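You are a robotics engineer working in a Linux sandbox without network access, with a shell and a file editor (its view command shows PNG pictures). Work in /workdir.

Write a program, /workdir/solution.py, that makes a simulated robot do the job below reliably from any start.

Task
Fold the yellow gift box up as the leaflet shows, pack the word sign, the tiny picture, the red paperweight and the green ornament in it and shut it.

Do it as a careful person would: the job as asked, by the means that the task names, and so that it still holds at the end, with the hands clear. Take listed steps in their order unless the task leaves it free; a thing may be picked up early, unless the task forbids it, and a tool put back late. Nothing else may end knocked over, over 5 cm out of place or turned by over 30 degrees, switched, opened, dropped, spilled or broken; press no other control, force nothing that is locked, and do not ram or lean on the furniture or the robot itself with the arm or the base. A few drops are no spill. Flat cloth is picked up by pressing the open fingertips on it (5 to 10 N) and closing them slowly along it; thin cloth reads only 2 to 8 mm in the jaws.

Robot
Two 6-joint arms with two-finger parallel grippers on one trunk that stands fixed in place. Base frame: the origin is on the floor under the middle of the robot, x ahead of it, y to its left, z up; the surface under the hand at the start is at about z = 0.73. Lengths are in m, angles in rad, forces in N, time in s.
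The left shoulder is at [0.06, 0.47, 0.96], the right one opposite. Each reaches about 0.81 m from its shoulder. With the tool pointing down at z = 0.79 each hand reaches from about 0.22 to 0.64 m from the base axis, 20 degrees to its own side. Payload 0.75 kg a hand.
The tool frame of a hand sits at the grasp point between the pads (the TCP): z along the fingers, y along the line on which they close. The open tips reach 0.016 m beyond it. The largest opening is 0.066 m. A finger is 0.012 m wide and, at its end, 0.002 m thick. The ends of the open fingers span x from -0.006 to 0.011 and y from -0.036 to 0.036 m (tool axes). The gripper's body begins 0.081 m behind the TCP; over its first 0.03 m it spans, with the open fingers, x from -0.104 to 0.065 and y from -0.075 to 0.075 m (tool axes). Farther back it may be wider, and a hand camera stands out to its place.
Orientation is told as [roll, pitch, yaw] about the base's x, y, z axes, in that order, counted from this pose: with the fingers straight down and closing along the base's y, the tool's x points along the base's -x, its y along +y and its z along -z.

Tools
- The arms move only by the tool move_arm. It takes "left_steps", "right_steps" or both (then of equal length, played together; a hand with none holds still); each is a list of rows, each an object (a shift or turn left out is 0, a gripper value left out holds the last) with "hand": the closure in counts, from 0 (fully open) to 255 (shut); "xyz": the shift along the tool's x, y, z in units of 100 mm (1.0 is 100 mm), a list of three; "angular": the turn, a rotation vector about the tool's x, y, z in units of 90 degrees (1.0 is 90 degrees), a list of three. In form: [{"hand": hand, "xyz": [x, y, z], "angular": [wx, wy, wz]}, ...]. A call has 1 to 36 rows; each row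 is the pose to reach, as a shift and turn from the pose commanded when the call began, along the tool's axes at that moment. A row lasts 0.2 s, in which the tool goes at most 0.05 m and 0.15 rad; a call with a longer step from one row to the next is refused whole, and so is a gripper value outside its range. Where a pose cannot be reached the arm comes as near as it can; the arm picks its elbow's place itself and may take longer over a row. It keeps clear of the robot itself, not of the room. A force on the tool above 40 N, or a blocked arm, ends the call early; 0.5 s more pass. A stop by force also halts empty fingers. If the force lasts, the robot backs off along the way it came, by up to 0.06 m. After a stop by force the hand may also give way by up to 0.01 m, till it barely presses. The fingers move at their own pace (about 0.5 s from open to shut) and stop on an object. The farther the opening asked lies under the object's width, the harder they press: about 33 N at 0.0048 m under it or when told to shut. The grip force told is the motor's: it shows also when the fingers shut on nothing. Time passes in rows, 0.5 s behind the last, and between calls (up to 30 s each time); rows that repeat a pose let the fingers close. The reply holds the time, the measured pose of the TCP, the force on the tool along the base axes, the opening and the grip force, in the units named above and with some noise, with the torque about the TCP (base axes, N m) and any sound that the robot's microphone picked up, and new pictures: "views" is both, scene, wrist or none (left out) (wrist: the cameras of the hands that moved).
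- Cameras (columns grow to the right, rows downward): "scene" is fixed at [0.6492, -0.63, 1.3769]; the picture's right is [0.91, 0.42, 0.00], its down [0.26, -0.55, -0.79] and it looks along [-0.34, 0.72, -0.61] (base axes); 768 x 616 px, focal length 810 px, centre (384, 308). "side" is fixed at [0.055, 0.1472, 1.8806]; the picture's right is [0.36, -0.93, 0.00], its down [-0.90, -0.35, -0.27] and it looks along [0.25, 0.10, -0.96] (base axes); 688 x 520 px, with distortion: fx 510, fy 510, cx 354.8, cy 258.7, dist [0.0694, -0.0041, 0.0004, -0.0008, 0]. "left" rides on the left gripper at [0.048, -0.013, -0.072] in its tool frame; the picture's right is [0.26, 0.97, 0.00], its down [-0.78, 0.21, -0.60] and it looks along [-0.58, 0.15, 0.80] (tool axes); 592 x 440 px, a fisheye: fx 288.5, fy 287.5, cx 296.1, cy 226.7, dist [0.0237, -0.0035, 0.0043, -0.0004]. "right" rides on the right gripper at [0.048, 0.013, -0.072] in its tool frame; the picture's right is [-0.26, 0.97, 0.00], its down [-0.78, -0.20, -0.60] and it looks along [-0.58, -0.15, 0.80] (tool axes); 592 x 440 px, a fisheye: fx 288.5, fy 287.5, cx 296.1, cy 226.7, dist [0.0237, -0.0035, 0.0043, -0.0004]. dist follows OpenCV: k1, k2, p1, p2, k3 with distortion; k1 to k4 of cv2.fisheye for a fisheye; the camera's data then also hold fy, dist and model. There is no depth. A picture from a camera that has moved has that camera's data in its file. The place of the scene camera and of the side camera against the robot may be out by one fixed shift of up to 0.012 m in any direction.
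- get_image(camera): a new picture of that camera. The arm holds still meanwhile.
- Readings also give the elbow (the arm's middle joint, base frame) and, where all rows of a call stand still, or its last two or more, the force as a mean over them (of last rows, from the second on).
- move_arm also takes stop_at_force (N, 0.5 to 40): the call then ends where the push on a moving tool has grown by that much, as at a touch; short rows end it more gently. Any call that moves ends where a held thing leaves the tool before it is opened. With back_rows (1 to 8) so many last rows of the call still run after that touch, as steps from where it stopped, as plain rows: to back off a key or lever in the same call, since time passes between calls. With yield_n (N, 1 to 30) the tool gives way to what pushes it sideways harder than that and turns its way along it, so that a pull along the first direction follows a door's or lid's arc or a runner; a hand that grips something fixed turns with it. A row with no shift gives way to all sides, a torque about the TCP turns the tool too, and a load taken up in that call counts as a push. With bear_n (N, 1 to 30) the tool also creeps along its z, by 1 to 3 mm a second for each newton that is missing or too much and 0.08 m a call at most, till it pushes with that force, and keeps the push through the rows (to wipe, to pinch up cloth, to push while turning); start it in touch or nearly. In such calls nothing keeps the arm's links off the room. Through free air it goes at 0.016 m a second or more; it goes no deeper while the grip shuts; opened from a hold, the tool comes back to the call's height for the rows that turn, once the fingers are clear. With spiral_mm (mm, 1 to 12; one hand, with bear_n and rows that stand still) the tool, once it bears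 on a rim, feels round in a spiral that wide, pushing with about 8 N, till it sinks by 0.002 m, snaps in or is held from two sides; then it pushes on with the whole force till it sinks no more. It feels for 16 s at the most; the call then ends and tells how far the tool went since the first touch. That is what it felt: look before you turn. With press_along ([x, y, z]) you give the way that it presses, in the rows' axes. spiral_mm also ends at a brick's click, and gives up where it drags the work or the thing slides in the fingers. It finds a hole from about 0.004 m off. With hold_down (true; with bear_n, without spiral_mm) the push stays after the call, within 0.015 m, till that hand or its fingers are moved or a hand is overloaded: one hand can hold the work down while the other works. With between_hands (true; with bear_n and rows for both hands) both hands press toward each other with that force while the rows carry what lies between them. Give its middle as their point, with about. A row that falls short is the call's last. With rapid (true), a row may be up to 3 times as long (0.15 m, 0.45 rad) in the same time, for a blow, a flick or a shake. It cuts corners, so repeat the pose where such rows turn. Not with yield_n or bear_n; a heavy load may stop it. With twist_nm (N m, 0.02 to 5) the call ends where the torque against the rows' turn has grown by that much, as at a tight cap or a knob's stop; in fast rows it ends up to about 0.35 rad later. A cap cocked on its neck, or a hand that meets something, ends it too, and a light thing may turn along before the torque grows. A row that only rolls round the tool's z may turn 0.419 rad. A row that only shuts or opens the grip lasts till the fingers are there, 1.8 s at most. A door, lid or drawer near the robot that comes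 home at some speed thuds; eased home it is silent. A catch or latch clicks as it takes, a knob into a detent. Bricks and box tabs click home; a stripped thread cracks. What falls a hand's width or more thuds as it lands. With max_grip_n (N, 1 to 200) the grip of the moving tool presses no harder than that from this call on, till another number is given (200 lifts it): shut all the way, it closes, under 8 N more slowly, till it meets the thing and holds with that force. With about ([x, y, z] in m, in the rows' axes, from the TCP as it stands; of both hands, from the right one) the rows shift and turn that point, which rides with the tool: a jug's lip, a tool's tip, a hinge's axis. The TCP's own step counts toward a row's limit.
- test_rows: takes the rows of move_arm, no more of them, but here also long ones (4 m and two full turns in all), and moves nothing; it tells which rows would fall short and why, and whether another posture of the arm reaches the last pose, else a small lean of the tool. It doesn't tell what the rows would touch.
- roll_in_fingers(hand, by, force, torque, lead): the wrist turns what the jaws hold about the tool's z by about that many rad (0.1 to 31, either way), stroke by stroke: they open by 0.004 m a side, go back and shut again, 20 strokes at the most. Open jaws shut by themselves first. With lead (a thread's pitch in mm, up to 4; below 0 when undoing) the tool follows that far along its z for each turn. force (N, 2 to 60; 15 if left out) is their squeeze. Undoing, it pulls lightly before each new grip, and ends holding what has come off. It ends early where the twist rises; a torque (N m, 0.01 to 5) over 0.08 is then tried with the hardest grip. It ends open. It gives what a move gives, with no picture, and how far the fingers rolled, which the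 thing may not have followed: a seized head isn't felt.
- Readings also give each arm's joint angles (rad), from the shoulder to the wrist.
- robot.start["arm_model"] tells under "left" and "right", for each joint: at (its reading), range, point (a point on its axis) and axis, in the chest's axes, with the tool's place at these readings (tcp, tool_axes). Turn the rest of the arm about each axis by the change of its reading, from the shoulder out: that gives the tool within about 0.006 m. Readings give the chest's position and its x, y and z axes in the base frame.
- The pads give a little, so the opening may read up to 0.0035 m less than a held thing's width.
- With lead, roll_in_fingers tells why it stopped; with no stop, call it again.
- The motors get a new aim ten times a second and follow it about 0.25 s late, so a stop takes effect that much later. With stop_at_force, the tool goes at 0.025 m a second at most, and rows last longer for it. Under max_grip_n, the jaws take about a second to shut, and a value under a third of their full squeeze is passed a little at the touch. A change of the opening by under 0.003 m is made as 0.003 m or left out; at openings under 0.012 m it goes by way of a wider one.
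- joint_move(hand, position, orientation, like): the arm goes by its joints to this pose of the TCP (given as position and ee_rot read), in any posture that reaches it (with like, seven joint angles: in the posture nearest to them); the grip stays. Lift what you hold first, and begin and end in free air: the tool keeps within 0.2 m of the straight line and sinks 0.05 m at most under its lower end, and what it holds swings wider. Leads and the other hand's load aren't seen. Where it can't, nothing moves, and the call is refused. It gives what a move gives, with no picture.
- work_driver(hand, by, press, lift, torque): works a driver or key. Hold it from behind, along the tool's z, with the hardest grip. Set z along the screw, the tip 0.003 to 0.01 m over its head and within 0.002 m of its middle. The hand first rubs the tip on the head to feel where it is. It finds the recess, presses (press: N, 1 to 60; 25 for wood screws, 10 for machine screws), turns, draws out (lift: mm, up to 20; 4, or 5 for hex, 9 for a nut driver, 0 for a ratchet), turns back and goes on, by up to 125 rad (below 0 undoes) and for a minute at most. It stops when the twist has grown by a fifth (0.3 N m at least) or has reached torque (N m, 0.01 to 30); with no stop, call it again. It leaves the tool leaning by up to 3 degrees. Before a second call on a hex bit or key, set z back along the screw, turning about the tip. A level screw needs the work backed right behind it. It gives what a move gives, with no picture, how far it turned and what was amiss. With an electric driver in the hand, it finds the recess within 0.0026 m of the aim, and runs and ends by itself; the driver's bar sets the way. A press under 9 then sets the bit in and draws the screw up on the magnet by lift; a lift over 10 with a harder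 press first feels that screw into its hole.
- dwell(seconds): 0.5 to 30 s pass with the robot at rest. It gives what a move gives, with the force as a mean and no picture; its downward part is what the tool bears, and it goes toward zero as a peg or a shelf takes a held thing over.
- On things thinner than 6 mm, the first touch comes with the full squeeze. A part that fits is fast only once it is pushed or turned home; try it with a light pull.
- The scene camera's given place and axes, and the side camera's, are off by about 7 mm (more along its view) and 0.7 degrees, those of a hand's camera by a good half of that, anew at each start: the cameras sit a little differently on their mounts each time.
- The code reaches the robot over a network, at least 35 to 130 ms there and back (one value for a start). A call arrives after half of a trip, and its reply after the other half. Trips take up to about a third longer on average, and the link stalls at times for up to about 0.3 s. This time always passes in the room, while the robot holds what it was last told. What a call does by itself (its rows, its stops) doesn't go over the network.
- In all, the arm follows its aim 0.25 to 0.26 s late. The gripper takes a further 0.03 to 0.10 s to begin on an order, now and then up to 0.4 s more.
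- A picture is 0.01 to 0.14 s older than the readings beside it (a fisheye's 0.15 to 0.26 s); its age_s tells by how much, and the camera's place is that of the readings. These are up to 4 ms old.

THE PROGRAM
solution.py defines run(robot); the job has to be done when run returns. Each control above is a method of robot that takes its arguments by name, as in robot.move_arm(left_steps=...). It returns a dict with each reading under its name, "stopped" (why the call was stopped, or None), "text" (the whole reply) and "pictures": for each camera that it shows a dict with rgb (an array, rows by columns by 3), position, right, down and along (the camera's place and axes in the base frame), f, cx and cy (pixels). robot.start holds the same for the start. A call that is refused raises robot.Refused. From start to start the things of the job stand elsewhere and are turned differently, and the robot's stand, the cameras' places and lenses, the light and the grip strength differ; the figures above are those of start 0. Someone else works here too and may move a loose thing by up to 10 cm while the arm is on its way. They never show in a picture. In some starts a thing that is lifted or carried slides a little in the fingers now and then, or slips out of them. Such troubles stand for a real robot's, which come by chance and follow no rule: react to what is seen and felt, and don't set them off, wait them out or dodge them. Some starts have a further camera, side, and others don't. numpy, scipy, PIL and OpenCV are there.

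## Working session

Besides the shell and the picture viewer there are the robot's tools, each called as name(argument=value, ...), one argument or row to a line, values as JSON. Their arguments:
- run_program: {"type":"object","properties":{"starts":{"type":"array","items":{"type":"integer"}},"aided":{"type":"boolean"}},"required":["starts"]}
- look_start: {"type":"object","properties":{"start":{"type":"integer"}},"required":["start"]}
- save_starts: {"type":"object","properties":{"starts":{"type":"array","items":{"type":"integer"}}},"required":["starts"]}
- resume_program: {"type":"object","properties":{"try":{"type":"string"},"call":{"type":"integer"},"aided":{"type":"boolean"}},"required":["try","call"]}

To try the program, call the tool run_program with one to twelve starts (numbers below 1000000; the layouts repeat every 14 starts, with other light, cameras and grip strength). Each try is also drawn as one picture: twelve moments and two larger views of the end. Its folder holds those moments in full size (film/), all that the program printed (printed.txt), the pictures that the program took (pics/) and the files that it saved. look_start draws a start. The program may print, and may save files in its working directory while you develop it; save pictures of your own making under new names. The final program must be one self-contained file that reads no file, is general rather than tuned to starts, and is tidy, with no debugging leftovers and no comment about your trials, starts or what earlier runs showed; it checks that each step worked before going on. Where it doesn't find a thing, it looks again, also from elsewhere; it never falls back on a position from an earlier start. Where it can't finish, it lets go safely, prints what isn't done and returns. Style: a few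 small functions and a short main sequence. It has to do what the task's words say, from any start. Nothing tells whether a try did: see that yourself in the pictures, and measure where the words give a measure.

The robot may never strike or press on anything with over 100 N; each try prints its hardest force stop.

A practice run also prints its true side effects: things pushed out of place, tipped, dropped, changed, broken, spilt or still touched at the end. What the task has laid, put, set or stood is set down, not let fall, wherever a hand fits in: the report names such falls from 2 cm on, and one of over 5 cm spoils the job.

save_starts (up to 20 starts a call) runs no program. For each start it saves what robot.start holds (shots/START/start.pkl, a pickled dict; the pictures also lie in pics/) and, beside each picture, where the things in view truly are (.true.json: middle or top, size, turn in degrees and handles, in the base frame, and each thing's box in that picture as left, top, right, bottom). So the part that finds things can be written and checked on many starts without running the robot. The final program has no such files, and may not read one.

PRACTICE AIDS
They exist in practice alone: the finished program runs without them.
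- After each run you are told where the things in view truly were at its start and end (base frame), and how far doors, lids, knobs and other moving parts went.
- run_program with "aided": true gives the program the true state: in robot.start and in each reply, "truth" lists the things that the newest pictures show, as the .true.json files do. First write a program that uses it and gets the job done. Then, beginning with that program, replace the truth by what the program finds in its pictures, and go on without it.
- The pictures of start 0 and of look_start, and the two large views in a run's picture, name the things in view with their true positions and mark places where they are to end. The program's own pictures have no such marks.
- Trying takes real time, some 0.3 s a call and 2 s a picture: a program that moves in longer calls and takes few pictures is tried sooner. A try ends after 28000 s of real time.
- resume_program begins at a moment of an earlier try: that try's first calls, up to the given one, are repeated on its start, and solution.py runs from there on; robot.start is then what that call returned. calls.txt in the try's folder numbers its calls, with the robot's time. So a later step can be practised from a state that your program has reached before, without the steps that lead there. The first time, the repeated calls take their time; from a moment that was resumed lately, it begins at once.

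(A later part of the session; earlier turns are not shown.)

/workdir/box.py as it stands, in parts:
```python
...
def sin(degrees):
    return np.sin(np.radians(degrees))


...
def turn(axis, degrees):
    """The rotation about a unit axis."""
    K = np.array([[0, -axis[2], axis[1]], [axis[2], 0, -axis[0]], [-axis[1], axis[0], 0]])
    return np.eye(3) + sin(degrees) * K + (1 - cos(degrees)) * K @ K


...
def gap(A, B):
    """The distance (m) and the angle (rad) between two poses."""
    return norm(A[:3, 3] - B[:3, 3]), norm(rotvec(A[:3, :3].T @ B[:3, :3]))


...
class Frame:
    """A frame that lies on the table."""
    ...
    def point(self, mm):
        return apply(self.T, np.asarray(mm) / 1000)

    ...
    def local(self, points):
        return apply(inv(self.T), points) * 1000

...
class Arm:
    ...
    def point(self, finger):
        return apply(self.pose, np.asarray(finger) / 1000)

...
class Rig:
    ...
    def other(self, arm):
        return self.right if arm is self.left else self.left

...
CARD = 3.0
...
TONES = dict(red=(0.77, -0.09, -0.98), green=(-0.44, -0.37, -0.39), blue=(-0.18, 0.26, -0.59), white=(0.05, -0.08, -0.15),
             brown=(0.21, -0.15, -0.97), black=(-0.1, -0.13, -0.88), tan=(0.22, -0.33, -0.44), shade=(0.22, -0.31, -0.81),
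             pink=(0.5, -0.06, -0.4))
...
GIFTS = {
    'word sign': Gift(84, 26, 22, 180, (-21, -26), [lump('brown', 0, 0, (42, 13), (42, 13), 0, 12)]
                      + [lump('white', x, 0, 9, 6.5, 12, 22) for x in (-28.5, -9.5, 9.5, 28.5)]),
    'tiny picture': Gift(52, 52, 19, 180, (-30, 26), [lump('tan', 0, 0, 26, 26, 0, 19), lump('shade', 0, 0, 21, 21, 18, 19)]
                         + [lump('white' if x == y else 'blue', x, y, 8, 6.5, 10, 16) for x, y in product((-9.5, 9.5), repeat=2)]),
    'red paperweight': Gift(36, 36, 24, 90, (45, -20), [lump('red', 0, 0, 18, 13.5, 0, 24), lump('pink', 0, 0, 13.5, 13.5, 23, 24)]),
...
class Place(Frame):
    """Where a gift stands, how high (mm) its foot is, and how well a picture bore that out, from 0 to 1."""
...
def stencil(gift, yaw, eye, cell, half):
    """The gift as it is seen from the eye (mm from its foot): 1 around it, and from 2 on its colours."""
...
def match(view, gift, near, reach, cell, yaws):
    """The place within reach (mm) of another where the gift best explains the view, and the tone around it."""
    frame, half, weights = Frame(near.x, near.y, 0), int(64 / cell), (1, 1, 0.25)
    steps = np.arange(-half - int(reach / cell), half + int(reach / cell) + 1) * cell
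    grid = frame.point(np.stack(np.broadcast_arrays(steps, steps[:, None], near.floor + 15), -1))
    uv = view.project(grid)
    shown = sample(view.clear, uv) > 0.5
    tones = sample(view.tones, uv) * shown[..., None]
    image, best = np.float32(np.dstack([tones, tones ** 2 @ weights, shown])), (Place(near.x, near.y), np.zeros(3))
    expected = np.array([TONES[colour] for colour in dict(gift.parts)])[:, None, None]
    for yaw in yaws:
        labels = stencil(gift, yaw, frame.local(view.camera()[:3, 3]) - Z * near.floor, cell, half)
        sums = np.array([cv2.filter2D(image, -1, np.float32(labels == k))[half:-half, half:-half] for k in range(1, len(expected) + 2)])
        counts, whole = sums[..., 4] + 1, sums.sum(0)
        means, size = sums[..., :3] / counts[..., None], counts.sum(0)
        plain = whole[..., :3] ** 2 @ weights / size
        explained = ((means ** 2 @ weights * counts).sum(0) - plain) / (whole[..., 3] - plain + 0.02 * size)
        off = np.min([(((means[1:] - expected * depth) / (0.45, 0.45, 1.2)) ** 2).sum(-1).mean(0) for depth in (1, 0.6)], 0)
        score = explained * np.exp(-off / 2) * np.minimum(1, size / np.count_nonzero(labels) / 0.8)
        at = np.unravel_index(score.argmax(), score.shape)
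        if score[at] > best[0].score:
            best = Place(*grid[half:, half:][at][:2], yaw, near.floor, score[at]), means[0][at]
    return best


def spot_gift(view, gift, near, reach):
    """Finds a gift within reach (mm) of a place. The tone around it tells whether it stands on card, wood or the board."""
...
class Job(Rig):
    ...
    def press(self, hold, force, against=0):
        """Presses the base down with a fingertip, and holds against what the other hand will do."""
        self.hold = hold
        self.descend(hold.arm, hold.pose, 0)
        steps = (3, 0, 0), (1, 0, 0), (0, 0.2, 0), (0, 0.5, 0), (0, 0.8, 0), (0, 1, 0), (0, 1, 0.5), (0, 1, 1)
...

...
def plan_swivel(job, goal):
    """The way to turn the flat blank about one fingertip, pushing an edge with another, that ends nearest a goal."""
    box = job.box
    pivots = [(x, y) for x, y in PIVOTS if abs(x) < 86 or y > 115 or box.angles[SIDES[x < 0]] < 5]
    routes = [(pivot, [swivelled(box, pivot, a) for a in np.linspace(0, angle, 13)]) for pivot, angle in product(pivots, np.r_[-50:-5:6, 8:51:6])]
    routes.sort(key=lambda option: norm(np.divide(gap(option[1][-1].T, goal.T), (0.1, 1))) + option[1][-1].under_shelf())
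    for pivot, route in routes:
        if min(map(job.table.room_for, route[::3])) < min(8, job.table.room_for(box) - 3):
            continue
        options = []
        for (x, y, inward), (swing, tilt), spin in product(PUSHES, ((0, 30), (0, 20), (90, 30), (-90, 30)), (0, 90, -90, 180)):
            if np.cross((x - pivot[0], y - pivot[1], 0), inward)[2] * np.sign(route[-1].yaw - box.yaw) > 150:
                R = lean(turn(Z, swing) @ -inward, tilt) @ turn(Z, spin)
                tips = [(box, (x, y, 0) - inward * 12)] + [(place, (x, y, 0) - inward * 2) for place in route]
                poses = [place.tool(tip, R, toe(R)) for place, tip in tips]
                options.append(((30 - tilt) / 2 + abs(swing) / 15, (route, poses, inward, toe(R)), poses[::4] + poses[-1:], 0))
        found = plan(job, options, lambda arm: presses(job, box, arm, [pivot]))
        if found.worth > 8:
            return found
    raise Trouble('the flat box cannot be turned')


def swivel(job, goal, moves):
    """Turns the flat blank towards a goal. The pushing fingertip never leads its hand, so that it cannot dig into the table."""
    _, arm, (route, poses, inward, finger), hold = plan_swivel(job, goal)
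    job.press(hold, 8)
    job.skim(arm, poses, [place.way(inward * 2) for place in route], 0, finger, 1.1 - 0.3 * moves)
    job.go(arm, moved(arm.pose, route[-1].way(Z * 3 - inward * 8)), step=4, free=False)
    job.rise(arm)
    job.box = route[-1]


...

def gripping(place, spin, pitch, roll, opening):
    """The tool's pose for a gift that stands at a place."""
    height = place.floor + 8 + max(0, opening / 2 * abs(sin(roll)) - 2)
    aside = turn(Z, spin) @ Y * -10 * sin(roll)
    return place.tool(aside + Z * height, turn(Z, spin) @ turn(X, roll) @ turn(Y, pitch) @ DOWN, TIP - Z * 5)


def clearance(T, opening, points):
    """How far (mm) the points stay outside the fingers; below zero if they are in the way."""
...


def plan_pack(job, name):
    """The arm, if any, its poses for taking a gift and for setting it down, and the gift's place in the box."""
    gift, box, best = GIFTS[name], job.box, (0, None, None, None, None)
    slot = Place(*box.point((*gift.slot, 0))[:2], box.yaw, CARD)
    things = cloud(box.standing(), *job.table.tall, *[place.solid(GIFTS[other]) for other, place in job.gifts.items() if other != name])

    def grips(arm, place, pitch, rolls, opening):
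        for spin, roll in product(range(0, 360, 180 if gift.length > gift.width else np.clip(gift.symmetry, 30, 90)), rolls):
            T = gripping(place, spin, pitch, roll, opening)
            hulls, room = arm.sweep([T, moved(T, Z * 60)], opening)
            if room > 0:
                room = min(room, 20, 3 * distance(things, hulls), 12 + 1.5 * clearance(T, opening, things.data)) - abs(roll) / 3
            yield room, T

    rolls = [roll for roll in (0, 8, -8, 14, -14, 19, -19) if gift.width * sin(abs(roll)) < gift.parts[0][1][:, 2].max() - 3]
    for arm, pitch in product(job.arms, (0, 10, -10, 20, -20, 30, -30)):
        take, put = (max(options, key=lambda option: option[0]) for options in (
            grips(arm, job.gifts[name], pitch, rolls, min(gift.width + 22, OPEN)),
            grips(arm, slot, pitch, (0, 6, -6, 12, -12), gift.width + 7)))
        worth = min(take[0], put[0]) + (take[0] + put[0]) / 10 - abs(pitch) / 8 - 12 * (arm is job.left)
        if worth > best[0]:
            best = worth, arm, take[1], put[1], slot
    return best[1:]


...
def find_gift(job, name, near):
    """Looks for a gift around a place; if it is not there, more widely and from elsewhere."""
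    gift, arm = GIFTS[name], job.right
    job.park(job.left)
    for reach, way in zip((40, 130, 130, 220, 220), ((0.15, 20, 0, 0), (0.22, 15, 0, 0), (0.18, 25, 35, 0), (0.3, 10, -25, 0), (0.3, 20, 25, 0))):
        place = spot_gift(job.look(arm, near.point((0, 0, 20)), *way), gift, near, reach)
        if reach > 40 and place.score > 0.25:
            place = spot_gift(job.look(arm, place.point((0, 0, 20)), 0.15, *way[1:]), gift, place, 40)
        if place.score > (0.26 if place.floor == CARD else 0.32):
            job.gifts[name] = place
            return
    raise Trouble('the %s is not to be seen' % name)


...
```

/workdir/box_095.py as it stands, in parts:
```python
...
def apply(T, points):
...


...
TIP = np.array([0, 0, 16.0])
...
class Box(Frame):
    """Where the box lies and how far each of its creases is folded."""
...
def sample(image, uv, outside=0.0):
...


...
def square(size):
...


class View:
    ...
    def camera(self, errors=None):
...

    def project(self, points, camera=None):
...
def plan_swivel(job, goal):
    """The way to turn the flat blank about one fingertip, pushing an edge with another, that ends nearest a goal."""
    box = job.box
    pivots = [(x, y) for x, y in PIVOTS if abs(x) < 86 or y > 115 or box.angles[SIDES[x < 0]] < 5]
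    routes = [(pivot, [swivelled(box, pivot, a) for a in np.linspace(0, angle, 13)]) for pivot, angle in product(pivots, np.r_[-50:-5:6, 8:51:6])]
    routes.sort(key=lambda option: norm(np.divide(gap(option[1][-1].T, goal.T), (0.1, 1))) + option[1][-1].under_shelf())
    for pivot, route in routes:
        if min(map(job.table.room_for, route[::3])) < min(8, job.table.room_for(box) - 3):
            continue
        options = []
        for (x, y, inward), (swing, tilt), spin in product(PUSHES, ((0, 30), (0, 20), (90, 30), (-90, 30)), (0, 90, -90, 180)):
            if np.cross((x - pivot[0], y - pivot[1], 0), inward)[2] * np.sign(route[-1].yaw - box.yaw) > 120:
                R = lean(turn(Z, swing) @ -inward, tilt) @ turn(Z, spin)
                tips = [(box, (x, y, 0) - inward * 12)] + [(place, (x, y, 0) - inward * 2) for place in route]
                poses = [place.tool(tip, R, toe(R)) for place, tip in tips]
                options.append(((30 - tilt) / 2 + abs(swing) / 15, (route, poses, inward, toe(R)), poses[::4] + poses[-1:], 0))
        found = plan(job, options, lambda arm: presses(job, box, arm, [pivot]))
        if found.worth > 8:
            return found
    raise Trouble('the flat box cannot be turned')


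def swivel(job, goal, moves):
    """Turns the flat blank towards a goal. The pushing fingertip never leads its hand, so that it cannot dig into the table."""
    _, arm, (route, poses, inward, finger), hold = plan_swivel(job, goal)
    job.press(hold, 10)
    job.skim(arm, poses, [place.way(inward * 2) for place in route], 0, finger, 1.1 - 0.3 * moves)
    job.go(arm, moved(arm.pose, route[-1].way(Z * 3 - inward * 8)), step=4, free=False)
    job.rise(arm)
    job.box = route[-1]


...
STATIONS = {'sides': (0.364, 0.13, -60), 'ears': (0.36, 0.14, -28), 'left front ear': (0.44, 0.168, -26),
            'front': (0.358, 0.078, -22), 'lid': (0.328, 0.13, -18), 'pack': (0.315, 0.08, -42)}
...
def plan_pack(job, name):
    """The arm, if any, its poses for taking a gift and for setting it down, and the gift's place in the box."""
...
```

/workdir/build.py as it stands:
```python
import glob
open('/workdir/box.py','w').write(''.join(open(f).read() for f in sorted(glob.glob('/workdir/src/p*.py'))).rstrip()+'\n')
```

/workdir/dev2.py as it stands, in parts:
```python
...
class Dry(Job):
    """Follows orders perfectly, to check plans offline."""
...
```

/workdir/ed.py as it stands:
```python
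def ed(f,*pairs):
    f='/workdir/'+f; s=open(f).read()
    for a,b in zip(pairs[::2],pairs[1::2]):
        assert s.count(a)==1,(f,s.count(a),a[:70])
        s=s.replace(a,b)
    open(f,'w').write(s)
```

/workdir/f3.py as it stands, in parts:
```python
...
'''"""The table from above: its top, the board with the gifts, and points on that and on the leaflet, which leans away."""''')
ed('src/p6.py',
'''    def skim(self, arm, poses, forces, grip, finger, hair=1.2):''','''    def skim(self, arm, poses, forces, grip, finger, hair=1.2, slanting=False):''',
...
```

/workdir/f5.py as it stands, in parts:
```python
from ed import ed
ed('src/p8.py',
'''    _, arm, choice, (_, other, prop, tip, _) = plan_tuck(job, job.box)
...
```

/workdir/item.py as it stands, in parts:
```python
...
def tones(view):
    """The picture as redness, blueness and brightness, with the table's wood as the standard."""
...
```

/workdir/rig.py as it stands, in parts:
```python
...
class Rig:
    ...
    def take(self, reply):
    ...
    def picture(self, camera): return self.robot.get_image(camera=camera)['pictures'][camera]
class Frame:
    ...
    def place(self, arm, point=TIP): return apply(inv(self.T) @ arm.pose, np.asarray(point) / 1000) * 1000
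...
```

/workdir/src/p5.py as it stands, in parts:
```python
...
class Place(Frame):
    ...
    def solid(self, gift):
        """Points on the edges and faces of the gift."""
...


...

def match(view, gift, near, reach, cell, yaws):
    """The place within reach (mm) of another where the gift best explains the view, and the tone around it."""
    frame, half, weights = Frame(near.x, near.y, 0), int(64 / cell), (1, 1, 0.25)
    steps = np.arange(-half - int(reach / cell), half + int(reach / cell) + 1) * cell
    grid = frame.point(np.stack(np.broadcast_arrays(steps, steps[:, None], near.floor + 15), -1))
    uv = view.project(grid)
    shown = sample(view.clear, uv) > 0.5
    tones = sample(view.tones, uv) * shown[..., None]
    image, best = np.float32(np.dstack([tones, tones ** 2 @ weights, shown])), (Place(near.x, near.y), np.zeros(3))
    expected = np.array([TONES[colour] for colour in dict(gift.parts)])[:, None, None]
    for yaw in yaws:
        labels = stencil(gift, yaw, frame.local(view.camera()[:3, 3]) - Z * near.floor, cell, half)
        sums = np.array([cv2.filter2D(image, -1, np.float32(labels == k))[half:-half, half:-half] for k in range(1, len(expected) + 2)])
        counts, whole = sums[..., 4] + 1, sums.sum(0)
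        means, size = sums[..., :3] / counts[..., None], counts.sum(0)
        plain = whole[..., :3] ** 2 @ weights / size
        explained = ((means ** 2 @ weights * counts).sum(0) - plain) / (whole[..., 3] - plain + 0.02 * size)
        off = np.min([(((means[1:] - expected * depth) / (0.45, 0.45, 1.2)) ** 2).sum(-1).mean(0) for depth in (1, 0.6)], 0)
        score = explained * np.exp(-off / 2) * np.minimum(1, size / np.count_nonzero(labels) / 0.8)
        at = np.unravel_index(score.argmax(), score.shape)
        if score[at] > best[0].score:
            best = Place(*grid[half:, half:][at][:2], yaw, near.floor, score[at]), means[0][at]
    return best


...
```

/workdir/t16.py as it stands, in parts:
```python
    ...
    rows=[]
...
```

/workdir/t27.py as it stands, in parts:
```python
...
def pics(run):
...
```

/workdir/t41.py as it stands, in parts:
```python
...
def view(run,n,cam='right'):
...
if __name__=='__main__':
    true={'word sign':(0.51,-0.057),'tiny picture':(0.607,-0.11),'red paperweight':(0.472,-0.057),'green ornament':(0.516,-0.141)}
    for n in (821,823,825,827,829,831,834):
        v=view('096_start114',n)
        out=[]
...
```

```bash
cd /workdir && cat > t42.py <<'E'
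import re, box as B, numpy as np, inspect
from t41 import view
src=inspect.getsource(B.match).replace("            best = Place(", "            DBG[:]=[explained[at],off[at],(size/np.count_nonzero(labels))[at],means[(slice(None),)+at].round(2).tolist()]\n            best = Place(")
B.DBG=[]; exec(src,B.__dict__)
for n in (821,825,827,829):
    v=view('096_start114',n)
    p=B.spot_gift(v,B.GIFTS['word sign'],B.Place(0.51,-0.057),60); print(n,round(p.score,2),np.round(B.DBG[:3],2),B.DBG[3])
import glob
for run,xy in (('096_start117',(0.449,-0.223)),('096_start120',(0.541,-0.049)),('096_start121',(0.552,-0.026)),('096_start114',(0.566,-0.016))):
    fs=sorted(glob.glob(f'runs/{run}/pics/*_right.png'),key=lambda f:int(f.split('/')[-1].split('_')[0]))
    for f in fs[1:7]:
        n=int(f.split('/')[-1].split('_')[0]); v=view(run,n)
        p=B.spot_gift(v,B.GIFTS['word sign'],B.Place(*xy),30); print(run,n,round(p.score,2),np.round(B.DBG[:3],2),B.DBG[3])
E
python3 t42.py; cat t35.py | head -60; cat t24.py | head -50
```

```text
821 0.26 [0.27 0.05 1.  ] [[0.10999999940395355, -0.05999999865889549, -0.5799999833106995], [0.28999999165534973, -0.11999999731779099, -0.75], [0.10999999940395355, -0.03999999910593033, -0.12999999523162842]]
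825 0.29 [0.3  0.06 1.  ] [[0.09000000357627869, -0.07000000029802322, -0.5299999713897705], [0.3199999928474426, -0.12999999523162842, -0.7699999809265137], [0.10999999940395355, -0.05000000074505806, -0.17000000178813934]]
827 0.23 [0.24 0.03 1.  ] [[0.15000000596046448, -0.07000000029802322, -0.6200000047683716], [0.27000001072883606, -0.11999999731779099, -0.7900000214576721], [0.10000000149011612, -0.03999999910593033, -0.10000000149011612]]
829 0.28 [0.28 0.03 1.  ] [[0.09000000357627869, -0.07000000029802322, -0.6100000143051147], [0.20000000298023224, -0.10999999940395355, -0.7300000190734863], [0.05000000074505806, -0.05999999865889549, -0.05000000074505806]]
096_start117 26 0.51 [0.53 0.08 1.  ] [[0.09000000357627869, -0.07999999821186066, -0.5199999809265137], [0.3400000035762787, -0.2199999988079071, -1.1699999570846558], [0.11999999731779099, -0.07999999821186066, -0.20000000298023224]]
096_start117 29 0 [0.   0.19 0.  ] [[-0.0, -0.0, 0.0], [0.0, -0.0, 0.0], [0.0, 0.0, -0.0]]
096_start117 32 0.15 [0.21 0.74 1.  ] [[0.1899999976158142, -0.2199999988079071, -1.0800000429153442], [0.10999999940395355, -0.14000000059604645, -0.7300000190734863], [0.25, -0.23999999463558197, -1.3899999856948853]]
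096_start117 35 0.04 [0.14 0.54 0.33] [[0.1599999964237213, -0.4399999976158142, -0.05000000074505806], [0.17000000178813934, -0.4300000071525574, -0.05999999865889549], [0.18000000715255737, -0.23999999463558197, -0.05999999865889549]]
096_start117 38 0.16 [0.44 2.02 0.8 ] [[0.10999999940395355, -0.09000000357627869, -1.2300000190734863], [0.14000000059604645, -0.14000000059604645, -0.25], [0.05000000074505806, 0.009999999776482582, -2.4700000286102295]]
096_start117 41 0.35 [0.58 0.17 0.53] [[0.07999999821186066, -0.10000000149011612, -0.6700000166893005], [0.36000001430511475, -0.23999999463558197, -1.3799999952316284], [0.15000000596046448, -0.12999999523162842, -0.3199999928474426]]
096_start120 27 0.56 [0.56 0.01 1.  ] [[0.029999999329447746, -0.09000000357627869, -0.5799999833106995], [0.25999999046325684, -0.17000000178813934, -0.949999988079071], [0.07999999821186066, -0.07000000029802322, -0.10999999940395355]]
096_start120 30 0.03 [0.2  2.09 0.3 ] [[0.1599999964237213, -0.17000000178813934, -1.0299999713897705], [0.15000000596046448, -0.14000000059604645, -1.4299999475479126], [0.07999999821186066, -0.019999999552965164, -2.549999952316284]]
096_start120 33 0.31 [0.32 0.06 1.  ] [[0.1899999976158142, -0.23999999463558197, -0.7200000286102295], [0.25999999046325684, -0.23999999463558197, -0.949999988079071], [0.14000000059604645, -0.17000000178813934, -0.10000000149011612]]
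096_start120 36 0.2 [0.22 0.09 0.77] [[0.029999999329447746, 0.009999999776482582, -0.9900000095367432], [0.03999999910593033, -0.009999999776482582, -0.7799999713897705], [0.09000000357627869, -0.09000000357627869, -0.3799999952316284]]
096_start120 39 0.21 [0.22 0.05 1.  ] [[0.18000000715255737, -0.15000000596046448, -0.3700000047683716], [0.27000001072883606, -0.1899999976158142, -0.7900000214576721], [0.12999999523162842, -0.10999999940395355, -0.28999999165534973]]
096_start120 42 0.33 [0.34 0.08 1.  ] [[0.11999999731779099, -0.11999999731779099, -0.6200000047683716], [0.12999999523162842, -0.12999999523162842, -0.9800000190734863], [0.14000000059604645, -0.20999999344348907, -0.019999999552965164]]
096_start121 26 0.58 [0.58 0.01 1.  ] [[0.009999999776482582, -0.05999999865889549, -0.5199999809265137], [0.25, -0.17000000178813934, -0.9700000286102295], [0.05999999865889549, -0.05999999865889549, -0.03999999910593033]]
096_start121 29 0.05 [0.1  0.1  0.37] [[0.15000000596046448, -0.17000000178813934, -0.3199999928474426], [0.12999999523162842, -0.15000000596046448, -0.38999998569488525], [0.05999999865889549, -0.09000000357627869, -0.5400000214576721]]
096_start121 32 0.58 [0.59 0.04 1.  ] [[0.07999999821186066, -0.07999999821186066, -0.3700000047683716], [0.3100000023841858, -0.18000000715255737, -1.0], [0.10999999940395355, -0.07000000029802322, -0.03999999910593033]]
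096_start121 35 0.18 [0.2  0.12 0.77] [[0.029999999329447746, -0.009999999776482582, -1.159999966621399], [0.029999999329447746, -0.029999999329447746, -0.7799999713897705], [0.07999999821186066, -0.07999999821186066, -0.5]]
096_start121 38 0.58 [0.59 0.04 1.  ] [[0.05999999865889549, -0.05999999865889549, -0.4699999988079071], [0.3100000023841858, -0.18000000715255737, -1.0800000429153442], [0.10000000149011612, -0.07000000029802322, -0.07000000029802322]]
096_start121 41 0.33 [0.33 0.02 1.  ] [[0.10000000149011612, -0.11999999731779099, -0.8500000238418579], [0.15000000596046448, -0.14000000059604645, -1.100000023841858], [0.05999999865889549, -0.07999999821186066, -0.1899999976158142]]
096_start114 28 0.54 [0.56 0.04 1.  ] [[0.09000000357627869, -0.07000000029802322, -0.550000011920929], [0.3100000023841858, -0.18000000715255737, -1.0499999523162842], [0.12999999523162842, -0.05000000074505806, -0.10000000149011612]]
096_start114 31 0.01 [0.2  0.19 0.05] [[0.09000000357627869, 0.03999999910593033, -3.009999990463257], [0.0, -0.0, -0.0], [0.0, -0.0, -0.0]]
096_start114 34 0.47 [0.49 0.08 1.  ] [[0.11999999731779099, -0.23999999463558197, -0.3700000047683716], [0.2800000011920929, -0.27000001072883606, -0.9700000286102295], [0.10999999940395355, -0.1599999964237213, -0.009999999776482582]]
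096_start114 37 0.13 [0.18 0.63 0.92] [[0.10000000149011612, -0.0, -1.8700000047683716], [0.11999999731779099, -0.019999999552965164, -1.25], [0.10999999940395355, -0.019999999552965164, -1.3700000047683716]]
096_start114 40 0.57 [0.59 0.06 1.  ] [[0.05999999865889549, -0.07999999821186066, -0.3400000035762787], [0.2800000011920929, -0.17000000178813934, -1.2400000095367432], [0.12999999523162842, -0.09000000357627869, -0.23999999463558197]]
096_start114 43 0.48 [0.5  0.08 1.  ] [[0.17000000178813934, -0.14000000059604645, -0.7200000286102295], [0.25999999046325684, -0.17000000178813934, -1.350000023841858], [0.12999999523162842, -0.09000000357627869, -0.10000000149011612]]
from t27 import *
import glob
for run in ('094_start35','094_start34','094_start29','094_start30','094_start33','094_start36','094_start37','094_start39'):
    L=pickle.load(open('runs/%s/log.pkl'%run,'rb')); marks=[(l['n'],l['tag'][10:]) for l in L if l['tag'].startswith('move_gift')]
    P=list(pics(run)); o=''
    for n,name in marks:
        p=next(p for p in P if p['n']>n+1); g,v=view(p); place=g.gifts[name]
        s=spot_gift(v,GIFTS[name],place,20)
        o+=' %s%s %.2f %s|'%(name.split()[1][:3],p['cam'][0],s.score,np.round(place.local(s.point((0,0,0)))[:2]).astype(int))
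    print(run[-2:],o)
from t16 import *
from collections import defaultdict
S=defaultdict(list)
for k in map(int,sys.argv[1].split(',')):
    P=[p for p in pickle.load(open('runs/090_start%d/pics.pkl'%k,'rb')) if p['cam']=='right' and b'Place' in p['state']]
    for p in P[::2]:
        g,v=load(p); cam=v.camera(); 
        if cam[2,3]>0.9: continue
        for name in sys.argv[2].split(','):
            name=[n for n in GIFTS if name in n][0]; t=p['truth'][name]; c=np.array(t['centre']); gift=GIFTS[name]
            uv=v.project(c[None]); 
            if norm(uv-(296,200))>110: 
                tgt=cam[:3,3]+cam[:3,2]*0.15; pl=spot_gift(v,gift,Place(*tgt[:2]),40)
                if norm([pl.x-c[0],pl.y-c[1]])>.02: S[name,'false'].append(pl.score)
                continue
            pl=spot_gift(v,gift,Place(*c[:2]),30); S[name,'box' if c[0]<.4 else 'out'].append(pl.score)
for k,v in sorted(S.items()): print(k,np.sort(v).round(2) if k[1]!='false' else np.sort(v)[-5:].round(2))
```

```bash
cd /workdir && python3 - <<'E'
from ed import ed
ed('src/p6.py', "np.sign(route[-1].yaw - box.yaw) > 150:", "np.sign(route[-1].yaw - box.yaw) > 120:", "job.press(hold, 8)", "job.press(hold, 10)")
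ed('src/p5.py',
'''    """The place within reach (mm) of another where the gift best explains the view, and the tone around it."""
''','''    """The place within reach (mm) of another where the gift best explains the view, and the tone around it.

    The red and green of another gift that stands close by do not count as part of that tone.
    """
''',
'''    expected = np.array([TONES[colour] for colour in dict(gift.parts)])[:, None, None]
''','''    expected = np.array([TONES[colour] for colour in dict(gift.parts)])[:, None, None]
    neighbours = (tones[..., :1] > max(0.45, expected[..., 0].max() * 2)) | (tones[..., :1] < min(-0.2, expected[..., 0].min() * 2))
    layers = [image * ~neighbours] + [image] * len(expected)
''',
'''        sums = np.array([cv2.filter2D(image, -1, np.float32(labels == k))[half:-half, half:-half] for k in range(1, len(expected) + 2)])
''','''        sums = np.array([cv2.filter2D(layer, -1, np.float32(labels == k))[half:-half, half:-half] for k, layer in enumerate(layers, 1)])
''')
ed('src/p8.py',
'''def gripping(place, spin, pitch, roll, opening):
    """The tool's pose for a gift that stands at a place."""
''','''def gripping(place, spin, pitch, roll, along, opening):
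    """The tool's pose for a gift that stands at a place, some way (mm) along it from its middle."""
''',
"aside = turn(Z, spin) @ Y * -10 * sin(roll)", "aside = turn(Z, spin) @ (X * along - Y * 10 * sin(roll))",
"def grips(arm, place, pitch, rolls, opening):", "def grips(arm, place, pitch, rolls, along, opening):",
"T = gripping(place, spin, pitch, roll, opening)", "T = gripping(place, spin, pitch, roll, along, opening)",
'''    for arm, pitch in product(job.arms, (0, 10, -10, 20, -20, 30, -30)):
''','''    crowded = clearance(gripping(job.gifts[name], 0, 0, 0, 0, gift.width + 22), gift.width + 22, things.data) < 3
    spots = (0, 14, -14, 27, -27) if crowded and gift.length > gift.width else (0,)
    for arm, pitch, along in product(job.arms, (0, 10, -10, 20, -20, 30, -30), spots):
''',
"grips(arm, job.gifts[name], pitch, rolls, min(", "grips(arm, job.gifts[name], pitch, rolls, along, min(",
"(0, 6, -6, 12, -12), gift.width + 7)))", "(0, 6, -6, 12, -12), along, gift.width + 7)))",
"- abs(pitch) / 8 - 12 * (arm is job.left)", "- abs(pitch) / 8 - abs(along) / 8 - 12 * (arm is job.left)",
'''    """Looks for a gift around a place; if it is not there, more widely and from elsewhere."""
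    gift, arm = GIFTS[name], job.right
''','''    """Looks for a gift around a place; if it is not there, more widely and from elsewhere. Weak sightings that agree add up."""
    gift, arm, sightings = GIFTS[name], job.right, []
''',
"if reach > 40 and place.score > 0.25:", "if reach > 40 and place.score > 0.2:",
'''        if place.score > (0.26 if place.floor == CARD else 0.32):
            job.gifts[name] = place
            return
''','''        support = sum(other.score for other in sightings if gap(other.T, place.T)[0] < 0.008) * (place.score > 0.18)
        if place.score + support / 5 > (0.26 if place.floor == CARD else 0.32):
            job.gifts[name] = place
            return
        sightings.append(place)
''')
E
python3 build.py; diff box.py box_095.py | grep -c '^<'; python3 t41.py; cat t27.py | head -30; cat t9.py | head -90
```

```text
24
821 word (-3,10) y115 f9 s0.33 | tiny (-2,6) y106 f9 s0.47 | red  (-2,14) y34 f9 s0.31 | gree (-7,8) y1 f9 s0.61
823 word (-2,11) y114 f9 s0.34 | tiny (0,7) y106 f9 s0.50 | red  (-3,12) y35 f9 s0.57 | gree (-5,8) y6 f9 s0.61
825 word (-3,10) y114 f9 s0.33 | tiny (0,6) y106 f9 s0.15 | red  (-4,11) y36 f9 s0.62 | gree (-6,7) y2 f9 s0.64
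827 word (0,4) y114 f9 s0.36 | tiny (0,2) y106 f9 s0.50 | red  (0,6) y37 f9 s0.60 | gree (-3,3) y6 f9 s0.28
829 word (-2,13) y114 f9 s0.40 | tiny (-2,10) y106 f9 s0.51 | red  (-2,14) y34 f9 s0.52 | gree (-5,13) y11 f9 s0.58
831 word (-4,11) y114 f9 s0.37 | tiny (-3,7) y102 f9 s0.25 | red  (-4,12) y36 f9 s0.47 | gree (-7,10) y2 f9 s0.60
834 word (5,6) y114 f9 s0.34 | tiny (5,3) y106 f9 s0.48 | red  (4,7) y36 f9 s0.63 | gree (1,4) y5 f9 s0.40
from dev2 import *
def pics(run):
    for p in pickle.load(open('runs/%s/pics.pkl'%run,'rb')):
        if p['cam'] in HANDS: yield p
def view(p):
    g=Job(Stub(1)); g.__dict__.update(pickle.loads(p['state'])); arm=getattr(g,p['cam'])
    return g,View({**p['picture'],'rgb':cv2.imdecode(p['picture']['rgb'],1)},g.arms,arm)
if __name__=='__main__':
  for run,n in (('090_start3',866),('090_start4',883),('090_start6',835),('090_start10',994)):
    for p in pics(run):
        if p['n']==n:
            g,v=view(p); b=track(g.box,[v],['lid']); print(run,'%.2f'%certainty(b,[v]),len(v.support(b)),g.box.local(b.point((0,0,0))).round(1),round(b.yaw-g.box.yaw,1),round(b.angles['lid']))
from dev2 import *
from multiprocessing import Pool
import io,contextlib
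TG={}
def f(n):
    g=Dry(n); t=time.time(); o=io.StringIO(); keep=dict(B.__dict__)
    import json,glob
    for fn in sorted(glob.glob('shots/%d/pics/*.true.json'%n)):
        J=json.load(open(fn)); J=J if isinstance(J,list) else J.get('things',J)
        for x in J:
            if x['name'] in GIFTS: TG[x['name']]=Place(x['centre'][0]+.004,x['centre'][1]+.004,x['yaw'],BOARD,1)
    def find(job,name,near): job.gifts.setdefault(name,TG[name]); job.gifts[name].score=1; job.look(job.right,near.point((0,0,20)),.15,20,0,0)
    B.find_gift=find; B.spot_gift=lambda v,gift,p,r:p; B.track=lambda b,*a:b; B.certainty=lambda *a:1
    pp=B.plan_pack
    def plan_pack(job,name):
        r=pp(job,name); job.held=GIFTS[name].width; r[0] or print(name,'NONE',end=';'); r[0] and print(name.split()[1][:4],r[0].name[0],r[1][:3,2].round(1),(job.box.T[:3,:3].T@r[2][:3,:3])[:,1:].T.round(1).ravel(),end=';'); return r
    B.plan_pack=plan_pack
    g.say=lambda *a:print(*a,end=';'); 
    traced(g,'settle',lambda r,a:'%.3f %.3f %.0f %s'%(g.box.x,g.box.y,g.box.yaw,(tell(r,g.box).replace('array','').replace(' ','')[:int(os.environ.get('W',3))] if r.hold else ''))); traced(g,'carry',lambda r,a:''); traced(g,'plan_swivel',lambda r,a:'%.0f %s piv %s to %.3f %.3f %.0f push %s'%(r.worth,r.arm.name,g.box.local(apply(r.hold.pose,r.hold.finger/1000))[:2].round(),r.choice[0][-1].x,r.choice[0][-1].y,r.choice[0][-1].yaw,g.box.local(r.choice[1][0][:3,3]).round()))
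    B.PACKED=lambda:setattr(g,'box',Box(*STATIONS['pack'],{'front':89,'top':80,'inner':99,'left side':88,'right side':88,'left front ear':90,'right front ear':90,'left back ear':97,'right back ear':97,'back':6,'lid':4,'tuck':62,'left wing':98,'right wing':98}))
    with contextlib.redirect_stdout(o):
        try: exec(sys.argv[1],B.__dict__,dict(g=g))
        except Exception as e: print('FAILED',repr(e),[(f.name,f.lineno) for f in traceback.extract_tb(e.__traceback__)])
    B.__dict__.update(keep)
    return '%d: %s calls %d near %.0f t %.0f'%(n,o.getvalue().replace('  settle',''),g.calls,g.near,time.time()-t)
if __name__=='__main__':
    for r in Pool(2).map(f,eval(sys.argv[2])): print(r)
```

```bash
cd /workdir && python3 - <<'E'
from ed import ed
ed('src/p5.py',
'''    """The place within reach (mm) of another where the gift best explains the view, and the tone around it.

    The red and green of another gift that stands close by do not count as part of that tone.
    """
''','''    """The place within reach (mm) of another where the gift best explains the view, and the tone around it."""
''',
'''    neighbours = (tones[..., :1] > max(0.45, expected[..., 0].max() * 2)) | (tones[..., :1] < min(-0.2, expected[..., 0].min() * 2))
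    layers = [image * ~neighbours] + [image] * len(expected)
''','',
'''        sums = np.array([cv2.filter2D(layer, -1, np.float32(labels == k))[half:-half, half:-half] for k, layer in enumerate(layers, 1)])
''','''        sums = np.array([cv2.filter2D(image, -1, np.float32(labels == k))[half:-half, half:-half] for k in range(1, len(expected) + 2)])
''',
'''    shown = sample(view.clear, uv) > 0.5
    tones = sample(view.tones, uv) * shown[..., None]
''','''    tones = sample(view.tones, uv)
    shown = (sample(view.clear, uv) > 0.5) & ~neighbours(gift, tones, cell)
    tones = tones * shown[..., None]
''',
'''def match(view''','''def neighbours(gift, tones, cell):
    """Where the red or the green of another gift shows, which may stand close by and hide a part of this one."""
    vivid = dict(red=tones[..., 0] > 0.55, green=(tones[..., 0] < -0.22) & (tones[..., 1] < -0.15))
    mask = np.uint8(np.any([mask for colour, mask in vivid.items() if colour not in dict(gift.parts)], 0))
    return cv2.dilate(cv2.erode(mask, square(1 + 2 * int(2 / cell))), square(1 + 2 * int(4 / cell))) > 0


def match(view''')
E
python3 build.py; python3 t41.py; cat > t43.py <<'E'
from t27 import *
import box_095 as O, box as N
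from multiprocessing import Pool
from collections import defaultdict
def f(run):
    S=[]
    P=[p for p in pics(run) if p['cam']=='right' and b'Place' in p['state']]
    for p in P[::2][:16]:
        g,v=view(p); cam=v.camera()
        if cam[2,3]>0.9: continue
        for name in GIFTS:
            t=p['truth'].get(name)
            if not t: continue
            c=np.array(t['centre']); uv=v.project(c[None])
            if norm(uv-(296,170))>130:
                if name!='word sign' and name!='tiny picture': continue
                tgt=cam[:3,3]+cam[:3,2]*0.15; a,b=[M.spot_gift(v,M.GIFTS[name],M.Place(*tgt[:2]),40) for M in (O,N)]
                if norm([b.x-c[0],b.y-c[1]])>.02: S.append((name,'false',a.score,b.score,0))
                continue
            a,b=[M.spot_gift(v,M.GIFTS[name],M.Place(*c[:2]),20) for M in (O,N)]
            S.append((name,'box' if c[1]>0 and c[0]<.4 else 'out',a.score,b.score,1e3*norm([a.x-b.x,a.y-b.y])))
    return S
if __name__=='__main__':
    D=defaultdict(list)
    for S in Pool(2).map(f,['094_start%d'%k for k in (35,34,29,30,33,36,37,39)],1):
        for s in S: D[s[:2]].append(s[2:])
    for k,v in sorted(D.items()):
        v=np.array(v); q=(0,10,50,90,100)
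        print(k,len(v),'old',np.percentile(v[:,0],q).round(2),'new',np.percentile(v[:,1],q).round(2),'diff',np.percentile(v[:,1]-v[:,0],(0,100)).round(2),'mm',np.percentile(v[:,2],(50,90,100)).round(1))
E
time timeout 200 python3 t43.py
```

```text
821 word (-4,10) y116 f9 s0.28 | tiny (-2,6) y106 f9 s0.47 | red  (-2,14) y34 f9 s0.31 | gree (-7,8) y1 f9 s0.61
823 word (-2,11) y114 f9 s0.29 | tiny (0,7) y106 f9 s0.50 | red  (-3,12) y35 f9 s0.57 | gree (-5,8) y6 f9 s0.61
825 word (-3,10) y114 f9 s0.30 | tiny (0,6) y106 f9 s0.15 | red  (-4,11) y36 f9 s0.62 | gree (-6,7) y2 f9 s0.64
827 word (1,5) y114 f9 s0.32 | tiny (0,2) y106 f9 s0.50 | red  (0,6) y37 f9 s0.60 | gree (-3,3) y6 f9 s0.28
829 word (-2,13) y116 f9 s0.40 | tiny (-2,10) y106 f9 s0.51 | red  (-2,14) y34 f9 s0.52 | gree (-5,13) y11 f9 s0.58
831 word (-4,11) y114 f9 s0.33 | tiny (-3,7) y102 f9 s0.25 | red  (-4,12) y36 f9 s0.47 | gree (-7,10) y2 f9 s0.60
834 word (4,6) y114 f9 s0.29 | tiny (5,3) y106 f9 s0.48 | red  (4,7) y36 f9 s0.63 | gree (1,4) y5 f9 s0.40
('green ornament', 'box') 8 old [0.33 0.34 0.35 0.38 0.4 ] new [0.34 0.34 0.35 0.41 0.47] diff [0.   0.07] mm [0.  2.2 4. ]
('green ornament', 'out') 4 old [0.36 0.36 0.37 0.46 0.5 ] new [0.36 0.36 0.37 0.46 0.5 ] diff [0. 0.] mm [0. 0. 0.]
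('red paperweight', 'box') 8 old [0.1  0.11 0.19 0.3  0.41] new [0.11 0.18 0.28 0.39 0.41] diff [0.01 0.18] mm [ 4.3 23.2 30.3]
('red paperweight', 'out') 5 old [0.56 0.58 0.63 0.69 0.69] new [0.56 0.58 0.63 0.69 0.69] diff [0. 0.] mm [0. 0. 0.]
('tiny picture', 'box') 12 old [0.05 0.12 0.2  0.59 0.64] new [0.05 0.14 0.2  0.59 0.64] diff [0.   0.05] mm [ 0.   1.5 47. ]
('tiny picture', 'false') 16 old [0.07 0.11 0.15 0.22 0.24] new [0.05 0.08 0.15 0.21 0.24] diff [-0.15  0.04] mm [0. 0. 0.]
('tiny picture', 'out') 4 old [0.38 0.38 0.39 0.43 0.44] new [0.38 0.38 0.39 0.43 0.44] diff [0. 0.] mm [0. 0. 0.]
('word sign', 'box') 4 old [0.15 0.17 0.25 0.43 0.48] new [0.15 0.17 0.35 0.5  0.51] diff [0.   0.21] mm [0.3 0.5 0.5]
('word sign', 'false') 19 old [0.11 0.12 0.18 0.25 0.27] new [0.04 0.05 0.2  0.25 0.27] diff [-0.08  0.07] mm [0. 0. 0.]
('word sign', 'out') 9 old [0.25 0.31 0.38 0.53 0.54] new [0.25 0.31 0.38 0.53 0.54] diff [0. 0.] mm [0. 0. 0.]
real	1m46.637s
user	3m18.338s
sys	0m0.971s
```

```bash
cd /workdir && cat > t44.py <<'E'
import box as B, numpy as np, cv2
from t41 import view
rows=[]
for n in (821,825,829):
    v=view('096_start114',n); g=B.GIFTS['word sign']
    p=B.spot_gift(v,g,B.Place(0.51,-0.057),60)
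    cell=.5; half=128; fr=B.Frame(p.x,p.y,0); st=np.arange(-half,half+1)*cell
    grid=fr.point(np.stack(np.broadcast_arrays(st,st[:,None],24),-1)); uv=v.project(grid); t=B.sample(v.tones,uv)
    lab=B.stencil(g,p.yaw,fr.local(v.camera()[:3,3])-B.Z*9,cell,half)
    rgb=B.sample(np.float32(v.picture['rgb']),uv)[...,::-1]
    e=cv2.morphologyEx(np.uint8(lab),cv2.MORPH_GRADIENT,np.ones((2,2),np.uint8))>0; a=rgb.copy(); a[e]=(255,0,0)
    r=np.dstack([(t[...,0]>.3),(t[...,0]>.42),(t[...,0]>.55)])*255
    rows.append(np.hstack([rgb,a,r]))
cv2.imwrite('pics/m.png',cv2.resize(np.uint8(np.vstack(rows)),None,fx=1.4,fy=1.4))
E
python3 t44.py
```

```text
(no output)
```

View /workdir/pics/m.png

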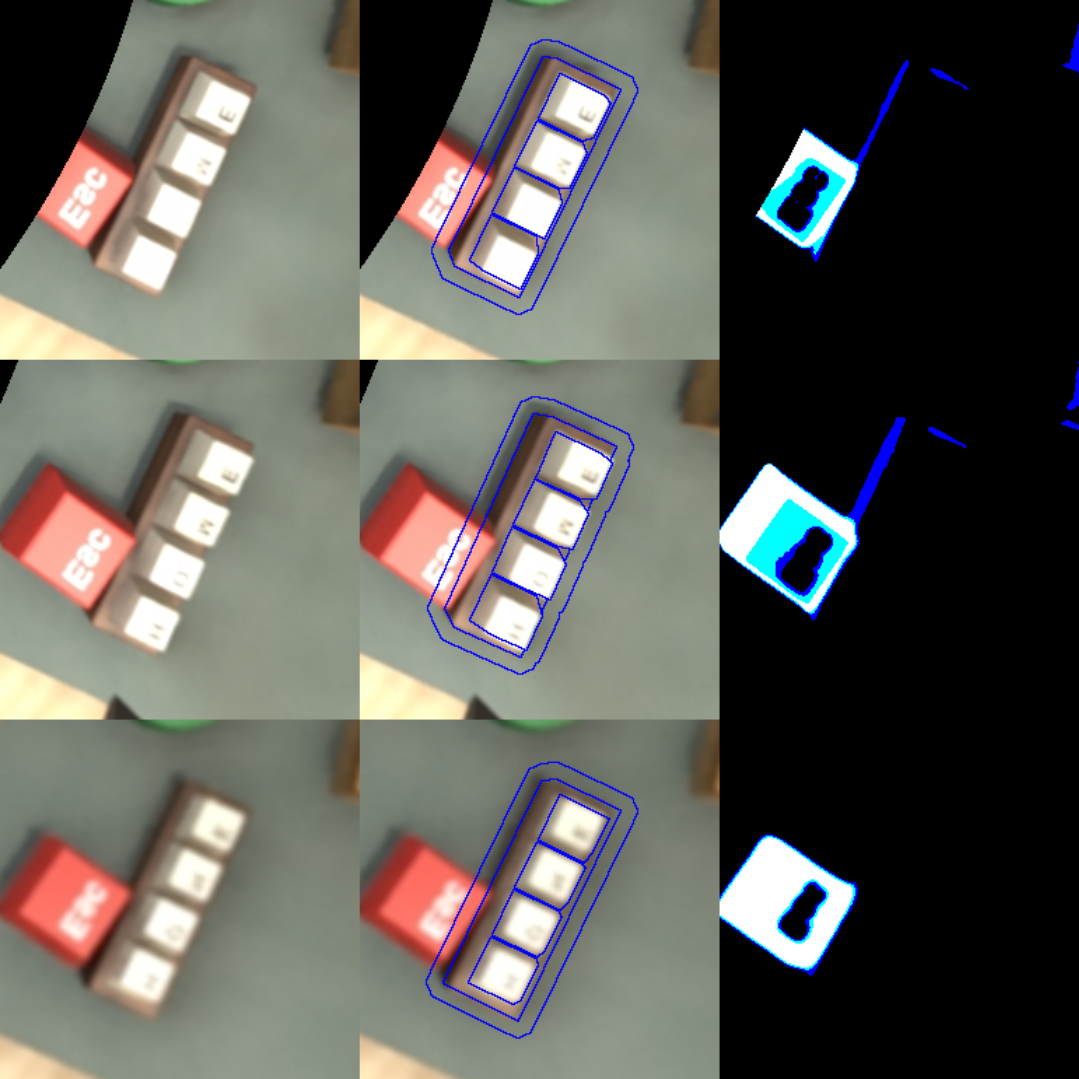

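```bash
cd /workdir && python3 - <<'E'
from ed import ed
ed('src/p5.py',
'''    vivid = dict(red=tones[..., 0] > 0.55, green=(tones[..., 0] < -0.22) & (tones[..., 1] < -0.15))
''','''    red, blue, _ = np.moveaxis(tones, -1, 0)
    vivid = dict(red=(red > 0.44) & (blue > -0.3), green=(red < -0.22) & (blue < -0.15))
''',
'''    return cv2.dilate(cv2.erode(mask, square(1 + 2 * int(2 / cell))), square(1 + 2 * int(4 / cell))) > 0
''','''    for change, mm in ((cv2.erode, 2), (cv2.dilate, 10), (cv2.erode, 6)):
        mask = change(mask, square(1 + 2 * int(mm / cell)))
    return mask > 0
''')
E
python3 build.py; python3 t41.py; cat > t45.py <<'E'
from dev2 import *
import box_095 as O
from multiprocessing import Pool
def f(a):
    g=Dry(2); 
    g.box=Box(*STATIONS['pack'],{'front':89,'top':80,'inner':99,'left side':88,'right side':88,'left front ear':90,'right front ear':90,'left back ear':97,'right back ear':97,'back':6,'lid':4,'tuck':62,'left wing':98,'right wing':98})
    s=Place(0.51,-0.057,-63)
    g.gifts={'word sign':s,'tiny picture':Place(0.607,-0.11,-72),'red paperweight':Place(0.472,-0.057,-53) if a is None else Place(*s.point((a,-32,0))[:2],-63),'green ornament':Place(0.516,-0.141,-84)}
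    t=time.time(); arm,take,put,slot=plan_pack(g,'word sign')
    if not arm: return a,None
    things=g.gifts['red paperweight'].solid(GIFTS['red paperweight'])
    return a,arm.name,s.local(apply(take,(TIP-Z*5)/1000)).round(),slot.local(apply(put,(TIP-Z*5)/1000)).round(),take[:3,2].round(2),'clear %.1f'%clearance(take,48,things),'t%.0f'%(time.time()-t)
if __name__=='__main__':
    for r in Pool(2).map(f,[None,-15,-6,0,10,30],1): print(r)
E
time python3 t45.py
```

```text
821 word (-3,10) y115 f9 s0.33 | tiny (-2,6) y106 f9 s0.47 | red  (-2,14) y34 f9 s0.31 | gree (-7,8) y1 f9 s0.61
823 word (-2,11) y114 f9 s0.35 | tiny (0,7) y106 f9 s0.50 | red  (-3,12) y35 f9 s0.57 | gree (-5,8) y6 f9 s0.61
825 word (-3,10) y114 f9 s0.32 | tiny (0,6) y106 f9 s0.15 | red  (-4,11) y36 f9 s0.62 | gree (-6,7) y2 f9 s0.64
827 word (1,4) y114 f9 s0.32 | tiny (0,2) y106 f9 s0.50 | red  (0,6) y37 f9 s0.60 | gree (-3,3) y6 f9 s0.28
829 word (-2,13) y116 f9 s0.40 | tiny (-2,10) y106 f9 s0.51 | red  (-2,14) y34 f9 s0.52 | gree (-5,13) y11 f9 s0.58
831 word (-4,11) y114 f9 s0.36 | tiny (-3,7) y102 f9 s0.25 | red  (-4,12) y36 f9 s0.47 | gree (-7,10) y2 f9 s0.60
834 word (4,6) y114 f9 s0.34 | tiny (5,3) y106 f9 s0.48 | red  (4,7) y36 f9 s0.63 | gree (1,4) y5 f9 s0.40
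(None, 'right', array([27., -1., 18.]), array([27.,  0., 11.]), array([ 0.12,  0.06, -0.99]), 'clear 14.2', 't5')
(-15, 'right', array([27., -1., 18.]), array([27.,  0., 11.]), array([ 0.12,  0.06, -0.99]), 'clear 14.1', 't6')
(-6, 'right', array([27., -1., 18.]), array([27.,  0., 11.]), array([ 0.12,  0.06, -0.99]), 'clear 5.2', 't6')
(0, 'right', array([27., -1., 18.]), array([27.,  1., 11.]), array([-0.12,  0.5 , -0.86]), 'clear 2.9', 't4')
(10, 'right', array([-27.,  -2.,  21.]), array([27.,  0., 11.]), array([ 0.22,  0.11, -0.97]), 'clear 8.6', 't4')
(30, 'right', array([ 0., -2., 21.]), array([-0.,  0., 11.]), array([ 0.29, -0.05, -0.96]), 'clear 4.6', 't1')
real	0m14.882s
user	0m26.582s
sys	0m0.256s
```

```bash
cd /workdir && (time W=3 python3 t9.py "PACKED();pack(g);shut(g)" "[2,5,9,13]") 2>&1 | cut -c1-700; python3 -m pyflakes box.py 2>&1 | head
```

```text
2:  0.315 0.080 -42 ;word sign NONE; 0.315 0.080 -42 ;sign r [ 0.2  0.3 -0.9] [-0.  -1.   0.  -0.2  0.  -1. ]; 0.315 0.080 -42 ;pict r [ 0.5  0.2 -0.9] [-1.   0.   0.1 -0.1  0.5 -0.9]; 0.315 0.080 -42 ;pape r [ 0.1  0.1 -1. ] [ 0.  1.  0.  0.  0. -1.]; 0.315 0.080 -42 ;orna r [-0.   0.2 -1. ] [ 0.9  0.5  0.1  0.   0.2 -1. ]; 0.315 0.080 -42 ; 0.315 0.080 -42 24l;   !! hands 8 ['shut_lid', 'tuck_in', 'fly', 'go']
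   !! hands 8 ['shut_lid', 'tuck_in', 'fly', 'go']
 calls 191 near 8 t 28
5:  0.315 0.080 -42 ;sign r [ 0.  0. -1.] [ 0.  1.  0.  0.  0. -1.]; 0.315 0.080 -42 ;pict r [-0.  -0.3 -0.9] [-1.   0.   0.1 -0.1  0.3 -0.9]; 0.315 0.080 -42 ;pape r [ 0.  0. -1.] [ 0.  1.  0.  0.  0. -1.]; 0.315 0.080 -42 ;orna r [ 0.   0.2 -1. ] [ 0.9  0.5  0.1  0.   0.2 -1. ]; 0.315 0.080 -42 ; 0.315 0.080 -42 24l;   !! hands 8 ['shut_lid', 'tuck_in', 'fly', 'go']
   !! hands 8 ['shut_lid', 'tuck_in', 'fly', 'go']
 calls 178 near 8 t 30
9:  0.315 0.080 -42 ;word sign NONE; 0.315 0.080 -42 ;sign r [ 0.2  0.3 -0.9] [-0.  -1.   0.  -0.2  0.  -1. ]; 0.315 0.080 -42 ;pict r [ 0.4  0.3 -0.9] [-1.   0.   0.1 -0.1  0.5 -0.9]; 0.315 0.080 -42 ;pape r [ 0.  0. -1.] [ 0.  1.  0.  0.  0. -1.]; 0.315 0.080 -42 ;orna r [-0.1  0.2 -1. ] [ 0.9  0.5  0.1  0.   0.2 -1. ]; 0.315 0.080 -42 ; 0.315 0.080 -42 24l;   !! hands 8 ['shut_lid', 'tuck_in', 'fly', 'go']
   !! hands 8 ['shut_lid', 'tuck_in', 'fly', 'go']
 calls 191 near 8 t 32
13:  0.315 0.080 -42 ;sign r [ 0.1  0.2 -1. ] [ 0.  1.  0.  0.  0. -1.]; 0.315 0.080 -42 ;pict r [ 0.3  0.2 -0.9] [-1.   0.   0.1 -0.1  0.3 -0.9]; 0.315 0.080 -42 ;pape r [ 0.  0. -1.] [ 0.  1.  0.  0.  0. -1.]; 0.315 0.080 -42 ;orna r [-0.1  0.1 -1. ] [ 0.9  0.5  0.1  0.   0.2 -1. ]; 0.315 0.080 -42 ; 0.315 0.080 -42 24l;   !! hands 8 ['shut_lid', 'tuck_in', 'fly', 'go']
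   !! hands 8 ['shut_lid', 'tuck_in', 'fly', 'go']
 calls 178 near 8 t 26

real	1m1.604s
user	1m56.653s
sys	0m0.244s
python3.13: No module named pyflakes
```

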